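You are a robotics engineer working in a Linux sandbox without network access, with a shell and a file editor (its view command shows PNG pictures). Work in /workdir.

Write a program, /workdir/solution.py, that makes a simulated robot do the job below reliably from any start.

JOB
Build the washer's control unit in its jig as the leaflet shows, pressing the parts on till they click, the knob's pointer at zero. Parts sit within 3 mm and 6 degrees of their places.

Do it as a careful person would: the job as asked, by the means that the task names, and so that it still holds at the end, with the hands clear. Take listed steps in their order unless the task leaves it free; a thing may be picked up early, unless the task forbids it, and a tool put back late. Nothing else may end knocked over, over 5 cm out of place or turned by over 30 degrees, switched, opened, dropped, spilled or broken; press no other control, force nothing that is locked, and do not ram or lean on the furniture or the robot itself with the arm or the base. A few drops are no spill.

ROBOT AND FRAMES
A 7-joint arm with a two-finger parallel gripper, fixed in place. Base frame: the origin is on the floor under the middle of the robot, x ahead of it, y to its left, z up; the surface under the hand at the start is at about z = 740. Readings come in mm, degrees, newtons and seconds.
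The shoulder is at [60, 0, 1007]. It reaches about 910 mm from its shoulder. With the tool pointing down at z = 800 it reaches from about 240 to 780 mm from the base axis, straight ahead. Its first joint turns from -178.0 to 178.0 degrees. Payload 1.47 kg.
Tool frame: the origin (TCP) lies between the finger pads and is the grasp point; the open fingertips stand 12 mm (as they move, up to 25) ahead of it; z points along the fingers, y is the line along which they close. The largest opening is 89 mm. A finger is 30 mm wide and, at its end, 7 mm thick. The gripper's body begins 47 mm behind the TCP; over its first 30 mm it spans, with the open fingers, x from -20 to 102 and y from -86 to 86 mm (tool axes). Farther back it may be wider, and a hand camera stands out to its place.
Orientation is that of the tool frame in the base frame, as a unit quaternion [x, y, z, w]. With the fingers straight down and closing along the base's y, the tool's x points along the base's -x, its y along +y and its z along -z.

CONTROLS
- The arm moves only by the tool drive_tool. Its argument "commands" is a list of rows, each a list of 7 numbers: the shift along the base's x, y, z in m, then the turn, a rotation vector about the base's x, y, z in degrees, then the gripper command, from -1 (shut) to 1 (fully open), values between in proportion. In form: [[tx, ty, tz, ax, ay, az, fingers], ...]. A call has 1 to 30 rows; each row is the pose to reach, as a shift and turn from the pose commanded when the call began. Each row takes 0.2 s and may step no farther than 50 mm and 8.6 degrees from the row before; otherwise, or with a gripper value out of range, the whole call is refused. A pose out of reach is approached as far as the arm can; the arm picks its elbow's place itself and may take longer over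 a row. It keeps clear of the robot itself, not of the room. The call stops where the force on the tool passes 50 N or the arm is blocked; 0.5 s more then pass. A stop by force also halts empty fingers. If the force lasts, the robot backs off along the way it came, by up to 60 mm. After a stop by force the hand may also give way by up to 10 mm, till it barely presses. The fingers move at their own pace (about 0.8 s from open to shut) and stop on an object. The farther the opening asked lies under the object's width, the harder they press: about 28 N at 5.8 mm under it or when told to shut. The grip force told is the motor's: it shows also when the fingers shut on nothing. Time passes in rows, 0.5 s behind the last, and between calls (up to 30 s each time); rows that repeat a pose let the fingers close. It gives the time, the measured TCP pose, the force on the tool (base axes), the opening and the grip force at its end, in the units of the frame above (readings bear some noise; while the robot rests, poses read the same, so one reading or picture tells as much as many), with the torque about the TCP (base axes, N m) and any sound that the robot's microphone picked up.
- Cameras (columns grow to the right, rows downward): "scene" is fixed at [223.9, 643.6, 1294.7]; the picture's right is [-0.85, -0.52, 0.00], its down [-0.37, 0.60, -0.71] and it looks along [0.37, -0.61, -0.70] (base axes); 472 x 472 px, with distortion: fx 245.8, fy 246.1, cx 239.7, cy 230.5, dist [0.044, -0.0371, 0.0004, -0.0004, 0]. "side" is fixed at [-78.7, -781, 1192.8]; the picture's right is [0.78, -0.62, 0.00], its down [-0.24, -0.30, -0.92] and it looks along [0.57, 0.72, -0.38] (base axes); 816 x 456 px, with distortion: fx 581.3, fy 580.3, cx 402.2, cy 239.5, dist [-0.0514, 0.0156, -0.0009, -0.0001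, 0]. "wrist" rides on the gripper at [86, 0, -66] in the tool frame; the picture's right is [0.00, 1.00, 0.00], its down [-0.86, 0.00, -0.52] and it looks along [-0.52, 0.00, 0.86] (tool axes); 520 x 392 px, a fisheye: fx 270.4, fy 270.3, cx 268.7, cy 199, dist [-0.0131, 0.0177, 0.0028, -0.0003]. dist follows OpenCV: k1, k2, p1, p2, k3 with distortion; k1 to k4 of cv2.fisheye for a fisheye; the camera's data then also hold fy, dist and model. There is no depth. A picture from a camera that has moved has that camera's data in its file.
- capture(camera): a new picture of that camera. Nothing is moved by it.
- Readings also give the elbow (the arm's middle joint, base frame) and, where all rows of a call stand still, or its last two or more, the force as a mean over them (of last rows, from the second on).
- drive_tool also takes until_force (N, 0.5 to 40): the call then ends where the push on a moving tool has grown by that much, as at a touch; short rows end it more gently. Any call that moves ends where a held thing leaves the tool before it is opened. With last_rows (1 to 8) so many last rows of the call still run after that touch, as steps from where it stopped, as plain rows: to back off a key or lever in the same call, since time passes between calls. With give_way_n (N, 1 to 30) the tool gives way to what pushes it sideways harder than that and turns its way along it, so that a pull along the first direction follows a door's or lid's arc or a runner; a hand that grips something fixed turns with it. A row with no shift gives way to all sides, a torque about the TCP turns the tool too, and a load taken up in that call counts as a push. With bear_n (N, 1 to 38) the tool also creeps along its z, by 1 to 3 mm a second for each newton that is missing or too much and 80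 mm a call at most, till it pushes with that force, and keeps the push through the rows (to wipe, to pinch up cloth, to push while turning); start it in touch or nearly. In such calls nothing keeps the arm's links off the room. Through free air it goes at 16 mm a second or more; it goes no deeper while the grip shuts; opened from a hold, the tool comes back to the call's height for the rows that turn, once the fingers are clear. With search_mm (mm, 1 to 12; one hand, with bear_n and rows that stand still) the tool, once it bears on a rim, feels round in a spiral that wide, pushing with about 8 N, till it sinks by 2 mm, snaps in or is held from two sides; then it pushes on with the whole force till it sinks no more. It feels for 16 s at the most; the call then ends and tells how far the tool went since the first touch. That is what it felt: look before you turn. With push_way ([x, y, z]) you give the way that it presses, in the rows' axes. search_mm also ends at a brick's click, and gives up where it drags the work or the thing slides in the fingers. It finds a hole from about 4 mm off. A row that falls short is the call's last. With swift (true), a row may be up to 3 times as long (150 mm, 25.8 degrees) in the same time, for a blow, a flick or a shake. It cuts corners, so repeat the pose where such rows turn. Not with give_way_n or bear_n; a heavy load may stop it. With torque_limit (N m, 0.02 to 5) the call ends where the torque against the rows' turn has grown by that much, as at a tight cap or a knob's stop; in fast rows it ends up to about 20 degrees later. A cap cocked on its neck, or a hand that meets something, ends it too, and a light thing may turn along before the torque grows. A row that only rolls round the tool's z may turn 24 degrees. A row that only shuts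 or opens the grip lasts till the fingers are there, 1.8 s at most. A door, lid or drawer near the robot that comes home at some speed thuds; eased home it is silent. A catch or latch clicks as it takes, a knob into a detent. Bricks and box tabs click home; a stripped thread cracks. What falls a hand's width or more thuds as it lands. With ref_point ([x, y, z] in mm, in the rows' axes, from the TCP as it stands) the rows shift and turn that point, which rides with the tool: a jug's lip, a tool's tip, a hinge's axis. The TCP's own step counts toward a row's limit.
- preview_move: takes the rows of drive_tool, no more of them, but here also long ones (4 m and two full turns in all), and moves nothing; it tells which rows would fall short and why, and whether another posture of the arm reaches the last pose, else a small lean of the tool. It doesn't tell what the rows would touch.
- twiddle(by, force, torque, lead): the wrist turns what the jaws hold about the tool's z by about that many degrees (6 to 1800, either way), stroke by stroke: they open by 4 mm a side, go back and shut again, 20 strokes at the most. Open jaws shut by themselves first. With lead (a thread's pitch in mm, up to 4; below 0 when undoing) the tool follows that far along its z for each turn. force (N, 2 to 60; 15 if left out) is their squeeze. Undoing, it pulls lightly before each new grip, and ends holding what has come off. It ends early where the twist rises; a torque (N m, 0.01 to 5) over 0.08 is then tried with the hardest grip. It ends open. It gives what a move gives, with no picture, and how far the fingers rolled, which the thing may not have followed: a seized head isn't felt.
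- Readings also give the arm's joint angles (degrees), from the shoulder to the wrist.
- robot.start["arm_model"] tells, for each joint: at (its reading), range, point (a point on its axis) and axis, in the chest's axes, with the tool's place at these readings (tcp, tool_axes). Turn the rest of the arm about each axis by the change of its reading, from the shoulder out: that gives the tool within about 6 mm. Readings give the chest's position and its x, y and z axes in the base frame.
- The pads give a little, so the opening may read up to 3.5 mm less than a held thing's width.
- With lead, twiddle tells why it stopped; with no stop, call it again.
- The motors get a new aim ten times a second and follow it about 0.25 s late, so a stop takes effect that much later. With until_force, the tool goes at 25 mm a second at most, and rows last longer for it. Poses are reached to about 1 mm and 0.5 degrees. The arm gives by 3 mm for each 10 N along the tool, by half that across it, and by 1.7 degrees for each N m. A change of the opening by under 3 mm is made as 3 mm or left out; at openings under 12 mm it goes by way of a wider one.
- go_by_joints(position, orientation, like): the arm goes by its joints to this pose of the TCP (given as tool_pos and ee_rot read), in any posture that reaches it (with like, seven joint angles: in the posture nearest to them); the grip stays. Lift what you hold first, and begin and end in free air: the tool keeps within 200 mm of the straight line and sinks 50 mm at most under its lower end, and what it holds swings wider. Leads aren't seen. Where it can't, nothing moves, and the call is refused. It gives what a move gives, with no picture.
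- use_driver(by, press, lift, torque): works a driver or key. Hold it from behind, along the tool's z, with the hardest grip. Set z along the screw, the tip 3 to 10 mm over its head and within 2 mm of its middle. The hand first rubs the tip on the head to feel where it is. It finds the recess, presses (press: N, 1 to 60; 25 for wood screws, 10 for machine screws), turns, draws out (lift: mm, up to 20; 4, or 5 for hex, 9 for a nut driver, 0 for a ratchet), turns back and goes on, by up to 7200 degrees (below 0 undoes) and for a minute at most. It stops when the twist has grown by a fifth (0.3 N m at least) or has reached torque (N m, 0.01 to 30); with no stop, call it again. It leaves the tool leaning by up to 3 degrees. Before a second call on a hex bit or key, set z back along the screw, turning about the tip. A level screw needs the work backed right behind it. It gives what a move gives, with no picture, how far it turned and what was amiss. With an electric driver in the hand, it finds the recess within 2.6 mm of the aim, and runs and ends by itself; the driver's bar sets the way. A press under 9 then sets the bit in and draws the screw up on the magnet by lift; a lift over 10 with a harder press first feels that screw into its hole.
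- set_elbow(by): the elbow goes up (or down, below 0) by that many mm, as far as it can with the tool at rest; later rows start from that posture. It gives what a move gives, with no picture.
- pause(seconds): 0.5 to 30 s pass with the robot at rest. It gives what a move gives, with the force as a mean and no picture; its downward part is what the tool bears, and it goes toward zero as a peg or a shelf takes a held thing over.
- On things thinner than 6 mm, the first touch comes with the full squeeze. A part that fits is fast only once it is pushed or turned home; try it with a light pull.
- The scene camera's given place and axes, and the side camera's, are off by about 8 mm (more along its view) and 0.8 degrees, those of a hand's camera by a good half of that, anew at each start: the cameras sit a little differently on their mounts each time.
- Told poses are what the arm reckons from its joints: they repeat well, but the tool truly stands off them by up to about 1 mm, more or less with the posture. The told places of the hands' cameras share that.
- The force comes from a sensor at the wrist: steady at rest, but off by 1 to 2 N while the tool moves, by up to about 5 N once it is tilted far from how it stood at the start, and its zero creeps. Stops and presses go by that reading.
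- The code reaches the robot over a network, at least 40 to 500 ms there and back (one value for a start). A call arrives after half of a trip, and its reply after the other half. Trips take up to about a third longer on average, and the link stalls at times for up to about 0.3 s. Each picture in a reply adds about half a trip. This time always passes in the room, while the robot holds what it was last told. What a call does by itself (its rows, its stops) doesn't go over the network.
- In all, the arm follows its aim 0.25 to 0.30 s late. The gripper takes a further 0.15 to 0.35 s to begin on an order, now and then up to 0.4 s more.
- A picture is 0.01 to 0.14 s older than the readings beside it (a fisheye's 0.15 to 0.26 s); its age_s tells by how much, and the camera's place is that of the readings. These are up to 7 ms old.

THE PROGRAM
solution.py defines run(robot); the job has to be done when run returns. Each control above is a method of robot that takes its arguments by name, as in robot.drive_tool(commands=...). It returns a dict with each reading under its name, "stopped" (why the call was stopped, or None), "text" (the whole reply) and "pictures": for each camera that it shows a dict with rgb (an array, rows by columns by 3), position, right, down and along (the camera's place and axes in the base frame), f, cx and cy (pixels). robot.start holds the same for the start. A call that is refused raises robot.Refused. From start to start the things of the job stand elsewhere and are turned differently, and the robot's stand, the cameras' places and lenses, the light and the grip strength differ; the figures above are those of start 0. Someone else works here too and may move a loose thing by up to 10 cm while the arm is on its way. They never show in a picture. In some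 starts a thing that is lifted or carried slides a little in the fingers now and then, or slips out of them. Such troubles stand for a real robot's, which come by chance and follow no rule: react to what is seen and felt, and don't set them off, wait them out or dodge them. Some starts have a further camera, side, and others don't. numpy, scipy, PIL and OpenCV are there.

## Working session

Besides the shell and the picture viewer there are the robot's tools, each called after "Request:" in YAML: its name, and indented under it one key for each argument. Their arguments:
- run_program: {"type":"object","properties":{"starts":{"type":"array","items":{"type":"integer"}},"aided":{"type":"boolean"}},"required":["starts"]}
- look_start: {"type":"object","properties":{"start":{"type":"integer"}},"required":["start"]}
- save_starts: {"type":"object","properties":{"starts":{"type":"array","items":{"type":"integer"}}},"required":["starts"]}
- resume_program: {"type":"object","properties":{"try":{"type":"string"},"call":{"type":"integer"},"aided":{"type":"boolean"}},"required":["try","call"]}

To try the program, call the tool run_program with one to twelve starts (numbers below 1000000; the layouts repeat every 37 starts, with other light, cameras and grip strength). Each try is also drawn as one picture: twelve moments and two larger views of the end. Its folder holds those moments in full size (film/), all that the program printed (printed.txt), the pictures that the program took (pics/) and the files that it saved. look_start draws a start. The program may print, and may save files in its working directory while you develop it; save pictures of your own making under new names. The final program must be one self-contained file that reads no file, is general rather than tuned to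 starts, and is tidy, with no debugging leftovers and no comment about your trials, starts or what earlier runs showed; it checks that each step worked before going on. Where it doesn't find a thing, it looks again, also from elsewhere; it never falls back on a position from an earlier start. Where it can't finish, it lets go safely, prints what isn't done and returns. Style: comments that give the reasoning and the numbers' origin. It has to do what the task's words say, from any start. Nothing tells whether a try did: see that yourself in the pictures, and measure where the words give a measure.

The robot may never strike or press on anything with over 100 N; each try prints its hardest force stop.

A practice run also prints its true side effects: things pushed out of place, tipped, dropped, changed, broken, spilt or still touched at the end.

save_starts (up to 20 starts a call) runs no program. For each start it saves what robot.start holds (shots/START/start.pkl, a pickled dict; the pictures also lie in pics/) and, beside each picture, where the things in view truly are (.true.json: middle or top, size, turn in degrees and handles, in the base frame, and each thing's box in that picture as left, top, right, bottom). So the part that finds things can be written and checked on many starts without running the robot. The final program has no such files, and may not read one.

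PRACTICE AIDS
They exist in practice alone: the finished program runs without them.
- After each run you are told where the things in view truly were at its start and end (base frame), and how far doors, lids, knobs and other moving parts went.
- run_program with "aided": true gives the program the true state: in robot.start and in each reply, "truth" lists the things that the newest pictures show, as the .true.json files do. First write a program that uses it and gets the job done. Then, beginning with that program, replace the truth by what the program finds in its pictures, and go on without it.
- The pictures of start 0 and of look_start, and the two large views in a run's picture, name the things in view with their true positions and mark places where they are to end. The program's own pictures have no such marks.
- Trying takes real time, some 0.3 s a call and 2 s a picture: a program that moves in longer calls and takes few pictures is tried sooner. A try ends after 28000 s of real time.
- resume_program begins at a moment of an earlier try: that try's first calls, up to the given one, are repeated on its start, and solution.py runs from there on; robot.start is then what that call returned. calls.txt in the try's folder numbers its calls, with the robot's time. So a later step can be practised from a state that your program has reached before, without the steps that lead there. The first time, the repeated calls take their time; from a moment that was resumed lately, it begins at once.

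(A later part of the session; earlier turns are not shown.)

View /tmp/a.png

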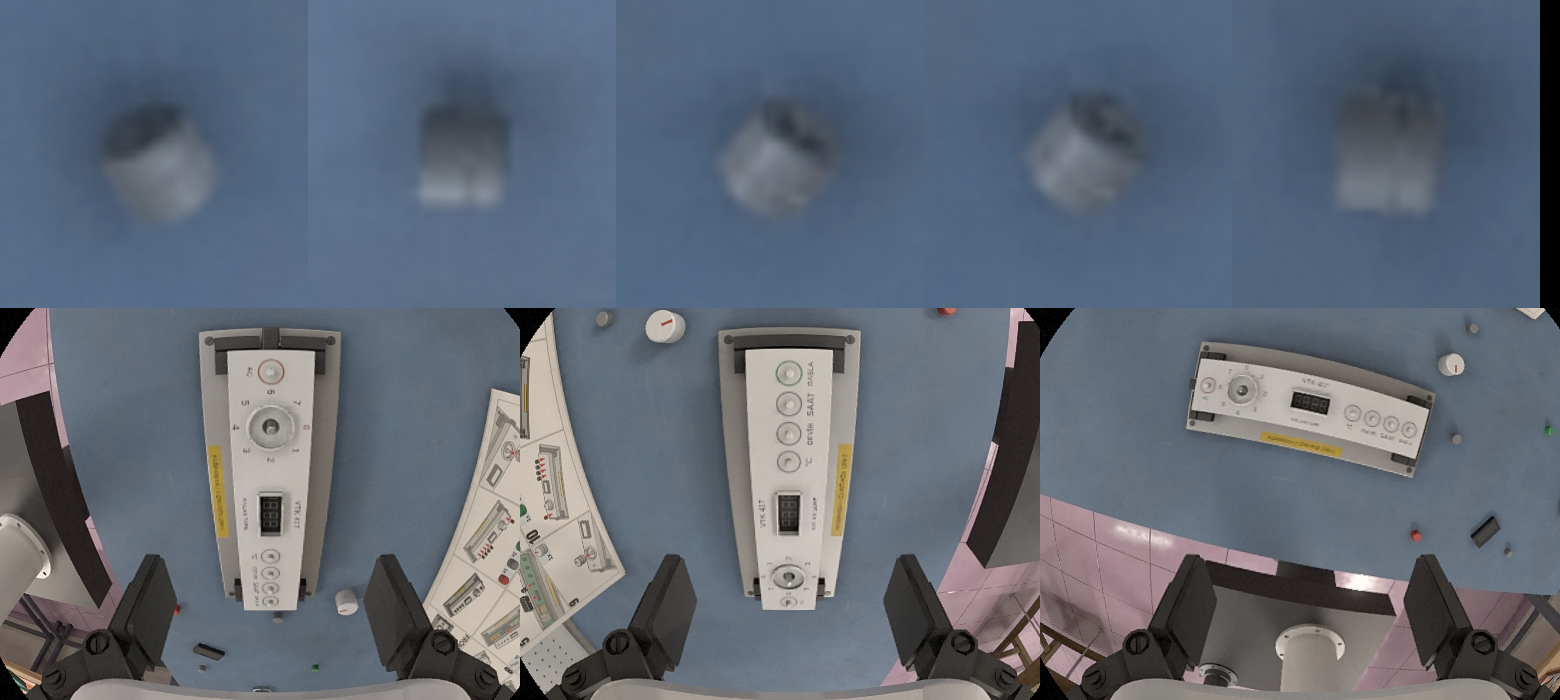

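```bash
cd /workdir && wc -l src/*.py dev/*.py && cat dev/mk.sh
```

```text
    10 src/a_head.py
    78 src/b_geom.py
   148 src/c_shape.py
   102 src/d_view.py
   167 src/e_fit.py
   134 src/f_parts.py
   373 src/g_bench.py
   165 src/h_kin.py
   246 src/i_plan.py
   506 src/j_build.py
    74 dev/ba.py
    12 dev/collect.py
    58 dev/core.py
    66 dev/debug.py
    43 dev/dims.py
    20 dev/ev.py
    49 dev/exp.py
    35 dev/exp2.py
    26 dev/kin0.py
    42 dev/lib0.py
    40 dev/lib1.py
    34 dev/meas.py
    12 dev/mos.py
    36 dev/seg.py
    12 dev/t1.py
    28 dev/t2.py
    40 dev/t3.py
     5 dev/t4.py
    26 dev/t_bench.py
    16 dev/t_cover.py
    22 dev/t_data.py
    22 dev/t_fit.py
    14 dev/t_leaf.py
    15 dev/t_leaf2.py
    27 dev/t_plan.py
    32 dev/t_planall.py
    22 dev/t_rec.py
    17 dev/t_stock.py
  2774 total
#!/bin/bash
# usage: mk.sh extra.py ... : builds solution.py from src plus the extra files
cd /workdir; cat src/[a-y]_*.py "$@" > solution.py; python3 -m py_compile solution.py
```

```bash
cd /workdir && cat src/a_head.py src/b_geom.py src/c_shape.py src/d_view.py
```

```text
import re
from dataclasses import dataclass
from itertools import islice, product
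from operator import itemgetter

import cv2
import numpy as np
from scipy.spatial import ConvexHull
from scipy.spatial.transform import Rotation


# ---------------------------------------------------------------- geometry
# Poses are 4 x 4 matrices, lengths are in mm and angles in degrees.

UP = np.array([0.0, 0.0, 1.0])


def turn(vector):
    """The rotation matrix of a rotation vector."""
    return cv2.Rodrigues(np.radians(np.array(vector, float)))[0]


def turn_of(matrix):
    """The rotation vector of a rotation matrix."""
    return Rotation.from_matrix(matrix[:3, :3]).as_rotvec(degrees=True)


def pose(position=(0, 0, 0), rotation=None):
    out = np.eye(4)
    out[:3, 3] = position
    if rotation is not None:
        out[:3, :3] = rotation
    return out


def shift(x=0.0, y=0.0, z=0.0):
    return pose((x, y, z))


def spin(x=0.0, y=0.0, z=0.0):
    return pose(rotation=turn((x, y, z)))


def flat(x, y, z, yaw=0.0):
    return pose((x, y, z), turn((0, 0, yaw)))


def inverse(frame):
    return pose(-frame[:3, :3].T @ frame[:3, 3], frame[:3, :3].T)


def apply(frame, points):
    return np.asarray(points, float) @ frame[:3, :3].T + frame[:3, 3]


def nudged(frame, step):
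    """The frame shifted by step[:3] and turned by step[3:], in its own axes."""
    return frame @ pose(step[:3], turn(step[3:6]))


def wrap(angle, period=360.0):
    return (angle + period / 2) % period - period / 2


def heading(vector):
    return float(np.degrees(np.arctan2(vector[1], vector[0])))


def direction(yaw):
    return np.array([np.cos(np.radians(yaw)), np.sin(np.radians(yaw)), 0.0])


def yaw_of(frame):
    return heading(frame[:3, 0])


def angle_between(a, b):
    return float(np.degrees(np.arccos(np.clip(np.dot(a, b), -1, 1))))


def lattice(xs, ys, zs):
    return np.array(list(product(xs, ys, zs)), float)


def gap(a, b):
    """The distance of two poses, seen from above."""
    return float(np.linalg.norm(a[:2, 3] - b[:2, 3]))


# ---------------------------------------------------------------- shapes

CORNERS = ((-1, -1), (1, -1), (1, 1), (-1, 1))


class Shape:
    """A rigid thing as the camera sees it: its edges, and the solids that hide them."""

    def __init__(self, spacing=1.0):
        self.spacing = spacing
        self.points, self.tangents, self.brighter = [], [], []
        self.boxes, self.drums = [], []

    def edge(self, points, tangents, brighter=0):
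        """brighter is 1 if, seen from above, the edge's left side is the brighter one; -1: the right; 0: either."""
        self.points.append(points)
        self.tangents.append(tangents)
        self.brighter.append(brighter)
        return self

    def line(self, a, b, brighter=0):
        a, b = np.array(a, float), np.array(b, float)
        length = np.linalg.norm(b - a)
        count = max(2, int(length / self.spacing))
        # Corners are blurred in a picture, so the samples keep 0.8 mm off them.
        along = np.linspace(0.8, length - 0.8, count)[:, None] / length
        return self.edge(a + along * (b - a), np.tile((b - a) / length, (count, 1)), brighter)

    def outline(self, corners, z, brighter=0):
        for a, b in zip(corners, corners[1:] + corners[:1]):
            self.line((*a, z), (*b, z), brighter)
        return self

    def rectangle(self, x, y, length, width, z, brighter=0):
        """Like a circle, it runs anticlockwise: its left side is its inside."""
        return self.outline([(x + i * length / 2, y + j * width / 2) for i, j in CORNERS], z, brighter)

    def circle(self, x, y, diameter, z, brighter=0):
        a = np.linspace(0, 2 * np.pi, max(16, int(np.pi * diameter / self.spacing)), endpoint=False)
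        return self.edge(np.c_[x + diameter / 2 * np.cos(a), y + diameter / 2 * np.sin(a), 0 * a + z],
                         np.c_[-np.sin(a), np.cos(a), 0 * a], brighter)

    def solid(self, x, y, length, width, low, high):
        self.boxes.append([[x - length / 2, y - width / 2, low], [x + length / 2, y + width / 2, high]])
        return self

    def box(self, x, y, length, width, low, high, hollow=False):
        self.rectangle(x, y, length, width, high).rectangle(x, y, length, width, low)
        if high - low > 4:
            for i, j in CORNERS:
                corner = (x + i * length / 2, y + j * width / 2)
                self.line((*corner, low), (*corner, high))
        if not hollow:
            return self.solid(x, y, length, width, low, high)
        for side in (-1, 1):
            self.solid(x, y + side * (width / 2 - 2), length, 4, low, high)
            self.solid(x + side * (length / 2 - 2), y, 4, width, low, high)
        return self

    def drum(self, x, y, diameter, low, high, bevel=0.0):
        """An upright cylinder, its top edge bevelled at 45 degrees."""
        self.circle(x, y, diameter - 2 * bevel, high).circle(x, y, diameter, low)
        self.drums.append((x, y, diameter / 2, low, high - bevel))
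        if bevel:
            self.circle(x, y, diameter, high - bevel)
            self.drums.append((x, y, diameter / 2 - bevel, high - bevel, high))
        return self

    def joined(self, other, x, z):
        """A new shape: this one with the other set on it."""
        both, offset = Shape(self.spacing), np.array([x, 0, z])
        both.points = self.points + [points + offset for points in other.points]
        both.tangents, both.brighter = self.tangents + other.tangents, self.brighter + other.brighter
        both.boxes = self.boxes + [np.array(box) + offset for box in other.boxes]
        both.drums = self.drums + [np.array(drum) + (x, 0, 0, z, z) for drum in other.drums]
        return both

    def hides(self, eye, points, margin=-0.15):
        """Which of the points the solids, grown by the margin, hide from the eye."""
        ray = points - eye
        ray = np.where(np.abs(ray) < 1e-9, 1e-9, ray)
        hidden = np.zeros(len(points), bool)
        for low, high in self.boxes:
            a, b = (np.array(low) - margin - eye) / ray, (np.array(high) + margin - eye) / ray
            enter, leave = np.minimum(a, b).max(1), np.maximum(a, b).min(1)
            hidden |= (enter < leave) & (enter < 1) & (leave > 0)
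        for x, y, radius, low, high in self.drums:
            off = eye[:2] - (x, y)
            square = (ray[:, :2] ** 2).sum(1)
            middle = -(ray[:, :2] @ off) / square
            spread = middle ** 2 - (off @ off - (radius + margin) ** 2) / square
            half = np.sqrt(np.maximum(spread, 0))
            a, b = (low - margin - eye[2]) / ray[:, 2], (high + margin - eye[2]) / ray[:, 2]
            enter = np.maximum(middle - half, np.minimum(a, b))
            leave = np.minimum(middle + half, np.maximum(a, b))
            hidden |= (spread > 0) & (enter < leave) & (enter < 1) & (leave > 0)
        return hidden

    def edges(self, eye):
        """The points, tangents, edge numbers and brighter sides of what the eye sees."""
        points, tangents = list(self.points), list(self.tangents)
        for x, y, radius, low, high in self.drums:
            distance = np.hypot(eye[0] - x, eye[1] - y)
            if distance > 1.5 * radius and high - low > 2:
                z = np.linspace(low + 0.8, high - 0.8, max(2, int((high - low) / self.spacing)))
                for side in (-1, 1):
                    a = np.arctan2(eye[1] - y, eye[0] - x) + side * np.arccos(radius / distance)
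                    points.append(np.c_[0 * z + x + radius * np.cos(a), 0 * z + y + radius * np.sin(a), z])
                    tangents.append(np.tile(UP, (len(z), 1)))
        number = np.concatenate([np.full(len(p), i) for i, p in enumerate(points)])
        brighter = np.r_[self.brighter, np.zeros(len(points))][number]
        points, tangents = np.vstack(points), np.vstack(tangents)
        seen = ~self.hides(eye, points)
        return points[seen], tangents[seen], number[seen], brighter[seen]


@dataclass
class Bulk:
    """The room that something takes up: a box or a drum, by the frame at its middle and its half sizes."""
    frame: np.ndarray
    half: np.ndarray
    round: bool = False

    def points(self):
        return apply(self.frame, lattice(*(np.linspace(-half, half, int(half / 6) + 2) for half in self.half)))

    def distances(self, points):
        """How far each of the points is from it; below zero if inside."""
        local = np.abs(apply(inverse(self.frame), points))
        if self.round:
            local[..., 0], local[..., 1] = np.hypot(local[..., 0], local[..., 1]), 0
        over = local - self.half
        return np.linalg.norm(np.maximum(over, 0), axis=-1) + np.minimum(over.max(-1), 0)

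    def top_over(self, points):
        """The height of its top if it stands over or under any of the points; else zero."""
        middle = self.frame[2, 3]
        over = self.distances(points * (1, 1, 0) + middle * UP).min() < 0
        return over * (middle + np.abs(self.frame[2, :3]) @ self.half)

    def hides(self, eye, points, margin):
        (x, y, z), to_own = self.half, inverse(self.frame)
        return Shape().solid(0, 0, 2 * x, 2 * y, -z, z).hides(apply(to_own, eye), apply(to_own, points), margin)


def clearance(points, bulks):
    return min((bulk.distances(points).min() for bulk in bulks), default=np.inf)

# ---------------------------------------------------------------- pictures

# How far the fingertips stand ahead of the TCP at each opening, found by
# touching the bench with them.
TIP_DEPTH = ((0, 8, 18, 31, 44, 58, 71, 89), (24.5, 25.0, 25.3, 24.9, 23.9, 21.7, 18.5, 12.3))


def tip_depth(opening):
    return float(np.interp(opening, *TIP_DEPTH))


def finger_solids(opening):
    """The fingers and their links in the tool frame (30 mm wide, 7 mm thick at the end)."""
    tip, solids = tip_depth(opening), Shape()
    for side in (-1, 1):
        solids.solid(0, side * (opening / 2 + 4), 30, 8, tip - 60, tip)
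        solids.solid(0, side * (opening / 2 + 20), 38, 32, -70, tip - 42)
    return solids.solid(0, 0, 76, 170, -110, -47)


class View:
    """A picture of the wrist camera, with the tool's pose and opening at that time."""

    def __init__(self, picture, tool, opening, mount):
        self.rgb = picture['rgb']
        # The square root evens out the grain between dark and bright parts.
        self.tones = cv2.GaussianBlur(np.sqrt(self.rgb.astype(np.float32) + 6) * 16, (0, 0), 0.6)
        logs = np.log(cv2.GaussianBlur(self.rgb.astype(np.float32), (0, 0), 0.9) + 3)
        # Blueness, greenness and brightness as logarithms: light and exposure only add to them.
        self.tints = logs @ np.float32([[-1, 0, 1], [-0.5, 1, -0.5], [1 / 3, 1 / 3, 1 / 3]]).T
        self.focal = np.array([picture['f'], picture['fy']])
        self.centre = np.array([picture['cx'], picture['cy']])
        self.dist = np.array(picture['dist'], float)
        axes = np.stack([picture[name] for name in ('right', 'down', 'along')], 1)
        self.told = pose(picture['position'], Rotation.from_matrix(axes).as_matrix())
        self.tool, self.opening = tool, opening
        self.fingers = finger_solids(opening)
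        self.remount(mount)

    def remount(self, mount):
        """Corrects the told camera pose by the mounting error."""
        self.camera = self.told @ mount
        self.eye = self.camera[:3, 3]

    def bend(self, angle):
        square = angle ** 2
        return angle * (1 + square * np.polyval(self.dist[::-1], square))

    def project(self, points, camera=None):
        camera = self.camera if camera is None else camera
        local = (points - camera[:3, 3]) @ camera[:3, :3]
        off_axis = np.hypot(local[..., 0], local[..., 1]) + 1e-9
        scale = self.bend(np.minimum(np.arctan2(off_axis, local[..., 2]), 1.5)) / off_axis
        return self.centre + self.focal * local[..., :2] * scale[..., None]

    def rays(self, pixels):
        local = (np.asarray(pixels, float) - self.centre) / self.focal
        bent = np.linalg.norm(local, axis=-1, keepdims=True) + 1e-9
        angle = bent
        for _ in range(6):
            angle = angle + bent - self.bend(angle)
        return np.concatenate([local / bent * np.sin(angle), np.cos(angle)], -1) @ self.camera[:3, :3].T

    def on_level(self, pixels, z):
        rays = self.rays(pixels)
        return self.eye + rays * (z - self.eye[2]) / np.minimum(rays[..., 2:], -1e-3)

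    def inside(self, pixels, border=5):
        """Whether pixels lie in the picture and in the lens's image circle."""
        rows, columns = self.rgb.shape[:2]
        u, v = pixels[..., 0], pixels[..., 1]
        return ((u > border) & (u < columns - 1 - border) & (v > border) & (v < rows - 1 - border)
                & (np.hypot(u - columns / 2, v - rows / 2) < 0.53 * columns - border))

    def shows(self, points, margin=1.5):
        to_tool = inverse(self.tool)
        return self.inside(self.project(points)) & ~self.fingers.hides(
            apply(to_tool, self.eye), apply(to_tool, points), margin)

    def sample(self, pixels, image=None):
        pixels = pixels.astype(np.float32)
        return cv2.remap(self.tones if image is None else image, pixels[..., 0], pixels[..., 1],
                         cv2.INTER_LINEAR, borderMode=cv2.BORDER_REPLICATE)

    def silhouette(self, points):
        """The mask of the points' hull."""
        hull = cv2.convexHull(np.int32(16 * self.project(points)))
        return cv2.fillConvexPoly(np.zeros(self.rgb.shape[:2], np.uint8), hull, 1, shift=4) > 0


def grown(mask, pixels):
    return cv2.dilate(np.uint8(mask), np.ones((2 * pixels + 1,) * 2)) > 0


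def pixels_of(mask):
    return np.argwhere(mask)[:, ::-1]


def centre_of(mask, otherwise=None):
    moments = cv2.moments(mask.view(np.uint8), True)
    return np.array([moments['m10'], moments['m01']]) / moments['m00'] if moments['m00'] else otherwise
```

```bash
cd /workdir && cat src/e_fit.py src/f_parts.py
```

```text
# ---------------------------------------------------------------- fitting shapes to pictures

class Edges:
    """A shape's edges as predicted in one view, and where the picture really has them."""

    STEP = 0.5      # pixels between the samples across an edge
    FAINT = 3.0     # tone steps per pixel that grain and soft shadows reach

    def __init__(self, view, shape, frame, reach, covers=()):
        points, tangents, number, brighter = shape.edges(apply(inverse(frame), view.eye))
        world = apply(frame, points)
        seen = view.shows(world, 0.5)
        for cover, where in covers:
            to_cover = inverse(where)
            seen &= ~cover.hides(apply(to_cover, view.eye), apply(to_cover, world), 0.5)
        pixels = view.project(world)
        along = (view.project(world + 0.1 * tangents @ frame[:3, :3].T) - pixels) * 10
        stretch = np.linalg.norm(along, axis=1)
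        # An edge that points at the camera shrinks to nothing and tells nothing.
        scale = view.focal[0] / np.linalg.norm(world - view.eye, axis=1)
        seen &= stretch > 0.25 * scale
        self.view, self.points, self.number, self.brighter = view, points[seen], number[seen], brighter[seen]
        self.normals = along[seen, ::-1] / stretch[seen, None] * (1, -1)
        self.pixels, self.reach = pixels[seen], reach
        self.foreshortening = np.minimum(1, stretch[seen] / scale[seen])
        if len(self.points):
            self.contrast = self.contrast_across()
            self.offset, self.strength = self.nearest_edge()
            self.weight = self.foreshortening / (1 + (1.5 * self.FAINT / self.strength) ** 2)

    def contrast_across(self):
        """For each sample, the picture's slope at each step from -reach to +reach."""
        across = np.arange(-self.reach - self.STEP, self.reach + 1.5 * self.STEP, self.STEP)
        profile = self.view.sample(self.pixels[:, None] + across[None, :, None] * self.normals[:, None])
        slope = profile[:, 2:] - profile[:, :-2]
        # Averaging with the neighbours on the same edge lifts faint edges out of the grain.
        total, count = slope.copy(), np.ones(len(slope))
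        for k in (1, 2):
            near = np.linalg.norm(self.pixels[k:] - self.pixels[:-k], axis=1) < 12
            same = (self.number[k:] == self.number[:-k]) & near
            total[k:] += slope[:-k] * same[:, None, None]
            total[:-k] += slope[k:] * same[:, None, None]
            count[k:] += same
            count[:-k] += same
        slope = total / count[:, None, None]
        # Shadows change the brightness alone, so a change of colour counts double.
        grey = slope.mean(2, keepdims=True)
        size = np.sqrt(grey[..., 0] ** 2 + 4 * ((slope - grey) ** 2).mean(2))
        return size * (grey[..., 0] * self.brighter[:, None] >= 0)

    def nearest_edge(self):
        """The offset and strength of the peak of contrast that is both near and clear."""
        size = self.contrast
        inner, across = size[:, 1:-1], np.arange(1, size.shape[1] - 1) * self.STEP - self.reach
        peak = (inner >= size[:, :-2]) & (inner >= size[:, 2:])
        merit = peak * inner / (inner + 2 * self.FAINT) * np.exp(-0.5 * (across / (0.8 * self.reach)) ** 2)
        best, row = merit.argmax(1), np.arange(len(size))
        left, middle, right = size[row, best], size[row, best + 1], size[row, best + 2]
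        fraction = np.clip(0.5 * (left - right) / np.minimum(left - 2 * middle + right, -1e-6), -0.5, 0.5)
        return across[best] + fraction * self.STEP, middle * (merit.max(1) > 0) + 1e-6

    def travel(self, frame, camera=None):
        """How many pixels each sample moves across its edge if the shape is at this frame."""
        return ((self.view.project(apply(frame, self.points), camera) - self.pixels) * self.normals).sum(1)

    def misses(self, frame, camera=None):
        return self.travel(frame, camera) - self.offset

    def support(self, frame):
        """For each sample, how well (0 to 1) the picture bears the edge out."""
        return np.exp(-0.5 * (self.misses(frame) / 0.9) ** 2) / (1 + (self.FAINT / self.strength) ** 2)


def slopes_of(function, state):
    base = function(state)
    return base, np.stack([(function(state + probe) - base) / 0.01 for probe in np.eye(len(state)) * 0.01], 1)


def robust_step(misses, weight, state, spread, softness):
    """Gauss-Newton on edge misses: outliers fade out, and the spread holds the state near zero."""
    base, slopes = slopes_of(misses, state)
    step = np.zeros(len(state))
    for _ in range(4):
        trust = weight / (1 + ((base + slopes @ step) / softness) ** 2) ** 2
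        normal = slopes.T @ (slopes * trust[:, None]) + np.diag(1 / spread ** 2)
        step = -np.linalg.solve(normal, slopes.T @ (trust * base) + state / spread ** 2)
    return state + step


def fit(view, shape, frame, play, axes=np.eye(3), covers=()):
    """Moves a shape till its edges match the picture. Returns its frame and the support (0 to 1).

    play tells how far it may shift along and turn about the given axes, which pass
    through its origin; up to three of the six may be other than zero.
    """
    free, pivot = np.flatnonzero(play), pose(frame[:3, 3], axes)
    play = np.array(play, float)[free]

    def moved(state):
        step = np.zeros(6)
        step[free] = state
        return nudged(pivot, step) @ inverse(pivot) @ frame

    # Parallel edges a few pixels apart make false matches, so a grid of
    # poses, about a pixel apart, is tried first.
    edges = Edges(view, shape, frame, 24, covers)
    if len(edges.points) < 12:
        return frame, 0.0
    some = slice(None, None, len(edges.points) // 400 + 1)
    slopes = slopes_of(lambda state: edges.travel(moved(state)), 0 * play)[1][some]
    counts = np.clip(np.percentile(np.abs(slopes), 90, axis=0) * play, 1, 12).astype(int)
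    grid = np.array(list(product(*(np.linspace(-p, p, 2 * n + 1) for p, n in zip(play, counts)))))
    column = np.clip(np.rint((slopes @ grid.T + edges.reach) / edges.STEP), 0, edges.contrast.shape[1] - 1)
    merit = edges.contrast[some] / (edges.contrast[some] + 2 * edges.FAINT)
    merit = np.average(np.take_along_axis(merit, column.astype(int), 1), 0, edges.foreshortening[some])
    # The slight pull to the middle settles the directions that no edge tells about.
    state = grid[(merit - 0.01 * np.abs(grid / play).sum(1)).argmax()]

    for reach in (3, 2, 2):
        edges = Edges(view, shape, moved(state), reach, covers)
        if len(edges.points) < 12:
            return frame, 0.0
        state = robust_step(lambda s: edges.misses(moved(s)), edges.weight, state, play, reach / 2.5)
    # A long part's sides fit however far it is shifted along them, so each
    # direction is judged by the edges that tell about it, and the worst counts.
    telling = slopes_of(lambda s: edges.travel(moved(s)), state)[1] ** 2 * edges.foreshortening[:, None] + 1e-9
    return moved(state), float((edges.support(moved(state)) @ telling / telling.sum(0)).min())


def fit_mount(views, shape, frame):
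    """The camera's mounting error, and the flat pose of a shape, from views of it from several sides.

    Returns both and the support.
    """
    frames = []
    for view in views:
        rough = fit(view, shape, frame, (16, 16, 0, 0, 0, 3))[0]
        frames.append(fit(view, shape, rough, (4, 4, 12, 0, 0, 0))[0])
    state = np.zeros(9)
    spread = np.array([6, 6, 6, 0.6, 0.6, 0.6, 10, 10, 2])    # the task's figures, and the survey's error
    mount = lambda s: nudged(np.eye(4), s[:6])
    placed = lambda s: nudged(frame, (s[6], s[7], 0, 0, 0, s[8]))
    for reach, softness in ((3, 30), (4, 2), (3, 1.2), (2, 0.8), (2, 0.8)):
        edges = [Edges(view, shape, where, reach) for view, where in zip(views, frames)]
        edges = [e for e in edges if len(e.points)]
        state = robust_step(lambda s: np.concatenate([e.misses(placed(s), e.view.told @ mount(s)) for e in edges]),
                            np.concatenate([e.weight for e in edges]), state, spread, softness)
        frames = [placed(state)] * len(views)
        for view in views:
            view.remount(mount(state))
    return mount(state), placed(state), float(np.concatenate([e.support(placed(state)) for e in edges]).mean())


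def fit_askew(views, shape, frame):
    """Fits all six degrees of freedom to pictures from several sides. Returns the frame and the support."""
    frames = [fit(view, shape, frame, (20, 20, 0, 0, 0, 6), frame[:3, :3])[0] for view in views]
    state, spread = np.zeros(6), np.array([20, 20, 10, 8, 5, 6])
    for reach, softness in ((3, 30), (5, 3), (4, 2), (3, 1.2), (2, 0.8)):
        edges = [e for e in (Edges(view, shape, where, reach) for view, where in zip(views, frames)) if len(e.points)]
        if not edges:
            return frame, 0.0
        state = robust_step(lambda s: np.concatenate([e.misses(nudged(frame, s)) for e in edges]),
                            np.concatenate([e.weight for e in edges]), state, spread, softness)
        frames = [nudged(frame, state)] * len(views)
    return frames[0], float(np.concatenate([e.support(frames[0]) for e in edges]).mean())


# ---------------------------------------------------------------- the kit
# The sizes were measured on the parts, in pictures from several sides. Each
# frame has its origin under the middle of the thing and the axes of the built
# unit: x to the right as seen from the jig's label, y to the rear, z up.

def jig_shape():
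    shape = Shape(2).box(0, 0, 299.4, 114, 0, 8).rectangle(0, -49.7, 100, 12, 8)
    shape.box(136.3, 0, 11.8, 84.2, 8, 20)
    for i, j in CORNERS:
        shape.circle(141 * i, 48.2 * j, 8, 9).box(121.3 * i, 35.9 * j, 18, 12.4, 8, 20)
    for side in (-1, 1):
        shape.box(-136.3, 25.05 * side, 11.8, 34.1, 8, 20)      # the notch for the tab lies between
        shape.line((112.2 * side, -29, 11), (112.2 * side, 29, 11))
    return shape


def housing_shape():
    shape = Shape(2).box(0, 0, 259.4, 59.4, 0, 10.5, hollow=True).box(-139.2, 0, 19, 12, 1.5, 9.3)
    # The top of the lip catches more light than what lies on either side of it.
    shape.rectangle(0, 0, 251.4, 51.5, 16.4, 1).rectangle(0, 0, 247.4, 47.6, 16.4, -1)
    for side in (-1, 1):
        shape.solid(0, 24.8 * side, 251.4, 2, 0, 16.4).solid(124.7 * side, 0, 2, 51.5, 0, 16.4)
        for x in (37, 43, 109, 115):        # the edges of the ribs that bear the board
            shape.line((x * side, -23, 6), (x * side, 23, 6))
    return shape


def board_shape():
    shape = Shape(1.5).solid(0, 0, 229, 46, 0, 2).box(-41.5, 0, 23, 22, 2, 20)
    shape.outline([(-122.75, -23), (122.75, -23), (122.75, 23), (-114.75, 23), (-122.75, 15)], 2)
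    shape.drum(-109, 0, 7.5, 2, 6).box(-74, 0, 12, 12, 2, 6).box(0, 0, 32, 10, 2, 6).drum(38, 0, 7.5, 2, 6)
    for x in (62, 86, 110):
        shape.box(x, 0, 8, 12, 2, 6)
    return shape


def fascia_shape():
    shape = Shape(1.5).box(0, 0, 259, 59, 0, 19.7).circle(-74, 0, 11, 19.2, -1)
    shape.circle(-74, 0, 30.8, 24, -1).rectangle(0, 0, 39.2, 17, 24, -1)      # the rims for ring and bezel
    for x in (-114, 46, 68, 90, 112):       # the rings printed round the buttons, 1 mm wide
        shape.circle(x, 0, 16.1, 19.7, 1).circle(x, 0, 18.1, 19.7, -1)
    return shape


def display_shape():
    shape = Shape().box(0, 0, 43.6, 21.7, 0, 17)
    for x in (-13.9, -5, 5, 13.9):
        shape.rectangle(x, 0, 6.2, 12.4, 17)
    return shape


@dataclass(eq=False)
class Kind:
    """A kind of part."""
    name: str
    shape: Shape
    size: tuple             # length, width and height
    tint: tuple             # blueness, greenness and brightness against the mat
    period: float           # the turn after which it looks and fits the same; 0: any turn
    tips: float             # how high over its foot the fingertips stay, to clear what surrounds its seat
    round: bool = False
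    body: tuple = None      # what the fingers take, if not the whole: middle x, length, width, height
    mark: tuple = None      # a point and its tint, which tell one end from the other
    socket: tuple = None    # length and width of the hollow in its foot

    def __post_init__(self):
        self.body = self.body or (0, *self.size)
        self.long = self.size[0] > 200
        self.points = np.vstack(self.shape.points)
        if self.socket and self.round:
            self.shape.circle(0, 0, self.socket[0], 0, 1)
        elif self.socket:
            self.shape.rectangle(0, 0, *self.socket, 0, 1)

    def loop(self, length, width, z):
        """Points round the part's axis: on a circle if it is round, else on a rectangle."""
        rays = np.array([direction(yaw) for yaw in range(0, 360, 15)])
        if not self.round:
            rays /= np.abs(rays).max(1, keepdims=True)
        return rays * (length / 2, width / 2, 0) + z * UP


def cap(colour, tint):
    return Kind(f'{colour} cap', Shape(0.7).drum(0, 0, 13.9, 0.4, 12, bevel=1), (14.1, 14.1, 12), tint, 0, 2.5,
                round=True, socket=(5.7, 5.7))


JIG = Kind('jig', jig_shape(), (299.4, 114, 20), (-0.45, 0, 0.3), 360, 0,
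           mark=((42, -49.7, 8), (-1.6, 0.4, 0.2)))     # its yellow label
HOUSING = Kind('housing', housing_shape(), (259.4, 59.4, 16.4), (-0.38, 0, 0.25), 360, 2,
               body=(0, 259.4, 59.4, 10.5), mark=((-141, 0, 9), (-0.37, 0, -0.5)))      # its tab
BOARD = Kind('circuit board', board_shape(), (245.5, 46, 20), (-0.3, 0.5, -0.2), 360, 6,
             body=(-41.5, 23, 22, 20), mark=((-41.5, 7, 20), (-1.6, 0.4, 0.1)))         # its transformer
FASCIA = Kind('fascia', fascia_shape(), (259, 59, 27), (-0.42, 0, 0.7), 360, 4,
              body=(0, 259, 59, 19.7), mark=((-74, 0, 19), (-0.35, 0, -0.8)))           # its hole for the shaft
CAPACITOR = Kind('capacitor', Shape(0.7).drum(0, 0, 15.7, 0, 17.4, bevel=1.7),
                 (16, 16, 17.5), (-0.28, -0.3, 0), 0, 8.5, round=True, socket=(7.4, 7.4))
SELECTOR = Kind('selector switch', Shape(0.7).box(0, 0, 22, 22, 0, 14).drum(0, 0, 5.8, 14, 36),
                (22, 22, 36), (-0.55, 0.03, 0.5), 90, 4, body=(0, 22, 22, 14))
DISPLAY = Kind('display module', display_shape(), (43.6, 21.7, 17), (-0.42, 0, -0.55), 180, 6, socket=(32.3, 10.5))
BUZZER = Kind('buzzer', Shape(0.7).drum(0, 0, 12.7, 0, 14.7, bevel=0.5).circle(0, 0, 2.7, 14.7, 1),
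              (12.6, 12.6, 14.7), (-0.37, 0, -0.75), 0, 5, round=True, socket=(7.7, 7.7))
RELAY = Kind('relay', Shape(0.7).box(0, 0, 15, 19, 0, 16.8), (15, 19, 16.8), (-1.65, 0.03, -0.05), 180, 8,
             socket=(8.2, 12.3))
RING = Kind('dial ring', Shape().drum(0, 0, 43.5, 0, 8.8).circle(0, 0, 35.4, 8.8),
            (43.5, 43.5, 8.8), (-0.4, 0, 0.2), 0, 1.8, round=True)
BEZEL = Kind('display bezel', Shape().box(0, 0, 49.8, 27.7, 0, 8.9).rectangle(0, 0, 38.2, 16.3, 8.9),
             (49.8, 27.7, 8.9), (-0.36, 0, -0.7), 180, 1.8, socket=(44.4, 22.5))
KNOB = Kind('programme knob', Shape().drum(0, 0, 27.2, 0.3, 24, bevel=1.4).rectangle(0, 7.1, 2.3, 10.1, 24.2, -1),
            (27.2, 27.2, 24), (-0.42, 0, 0.7), 360, 11, round=True,
            mark=((0, 8, 24), (-1.0, -0.25, 0.2)), socket=(6, 6))                       # its pointer
RED_CAP = cap('red', (-1.35, -0.45, -0.25))
GREY_CAP = cap('grey', (-0.37, 0, 0.12))
GREEN_CAP = cap('green', (-0.1, 0.6, -0.25))

# The leaflet stands on the bench like an easel: 420 mm wide, 315 mm up its
# face, leaning back by 32 degrees. Its frame is at the middle of its foot.
LEAFLET_LEAN = spin(x=-32)
LEAFLET = Shape(3).line((-210, 0, 1), (210, 0, 1))
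LEAFLET.line((-210, 0, 1), apply(LEAFLET_LEAN, (-210, 0, 120))).line((210, 0, 1), apply(LEAFLET_LEAN, (210, 0, 120)))

# The leaflet's steps: each part, what it goes onto, and its seat there (x and height).
STEPS = (
    (HOUSING, JIG, 0, 11), (BOARD, HOUSING, 0, 6),
    (CAPACITOR, BOARD, -109, 2), (SELECTOR, BOARD, -74, 2),
    (DISPLAY, BOARD, 0, 2), (BUZZER, BOARD, 38, 2),
    (RELAY, BOARD, 62, 2), (RELAY, BOARD, 86, 2), (RELAY, BOARD, 110, 2),
    (FASCIA, HOUSING, 0, 11.3),
    (RING, FASCIA, -74, 20), (BEZEL, FASCIA, 0, 20), (KNOB, FASCIA, -74, 20.7),
    (RED_CAP, FASCIA, -114, 20), (GREY_CAP, FASCIA, 46, 20), (GREY_CAP, FASCIA, 68, 20),
    (GREY_CAP, FASCIA, 90, 20), (GREEN_CAP, FASCIA, 112, 20))
SMALL_KINDS = tuple(dict.fromkeys(step[0] for step in STEPS if not step[0].long))
```

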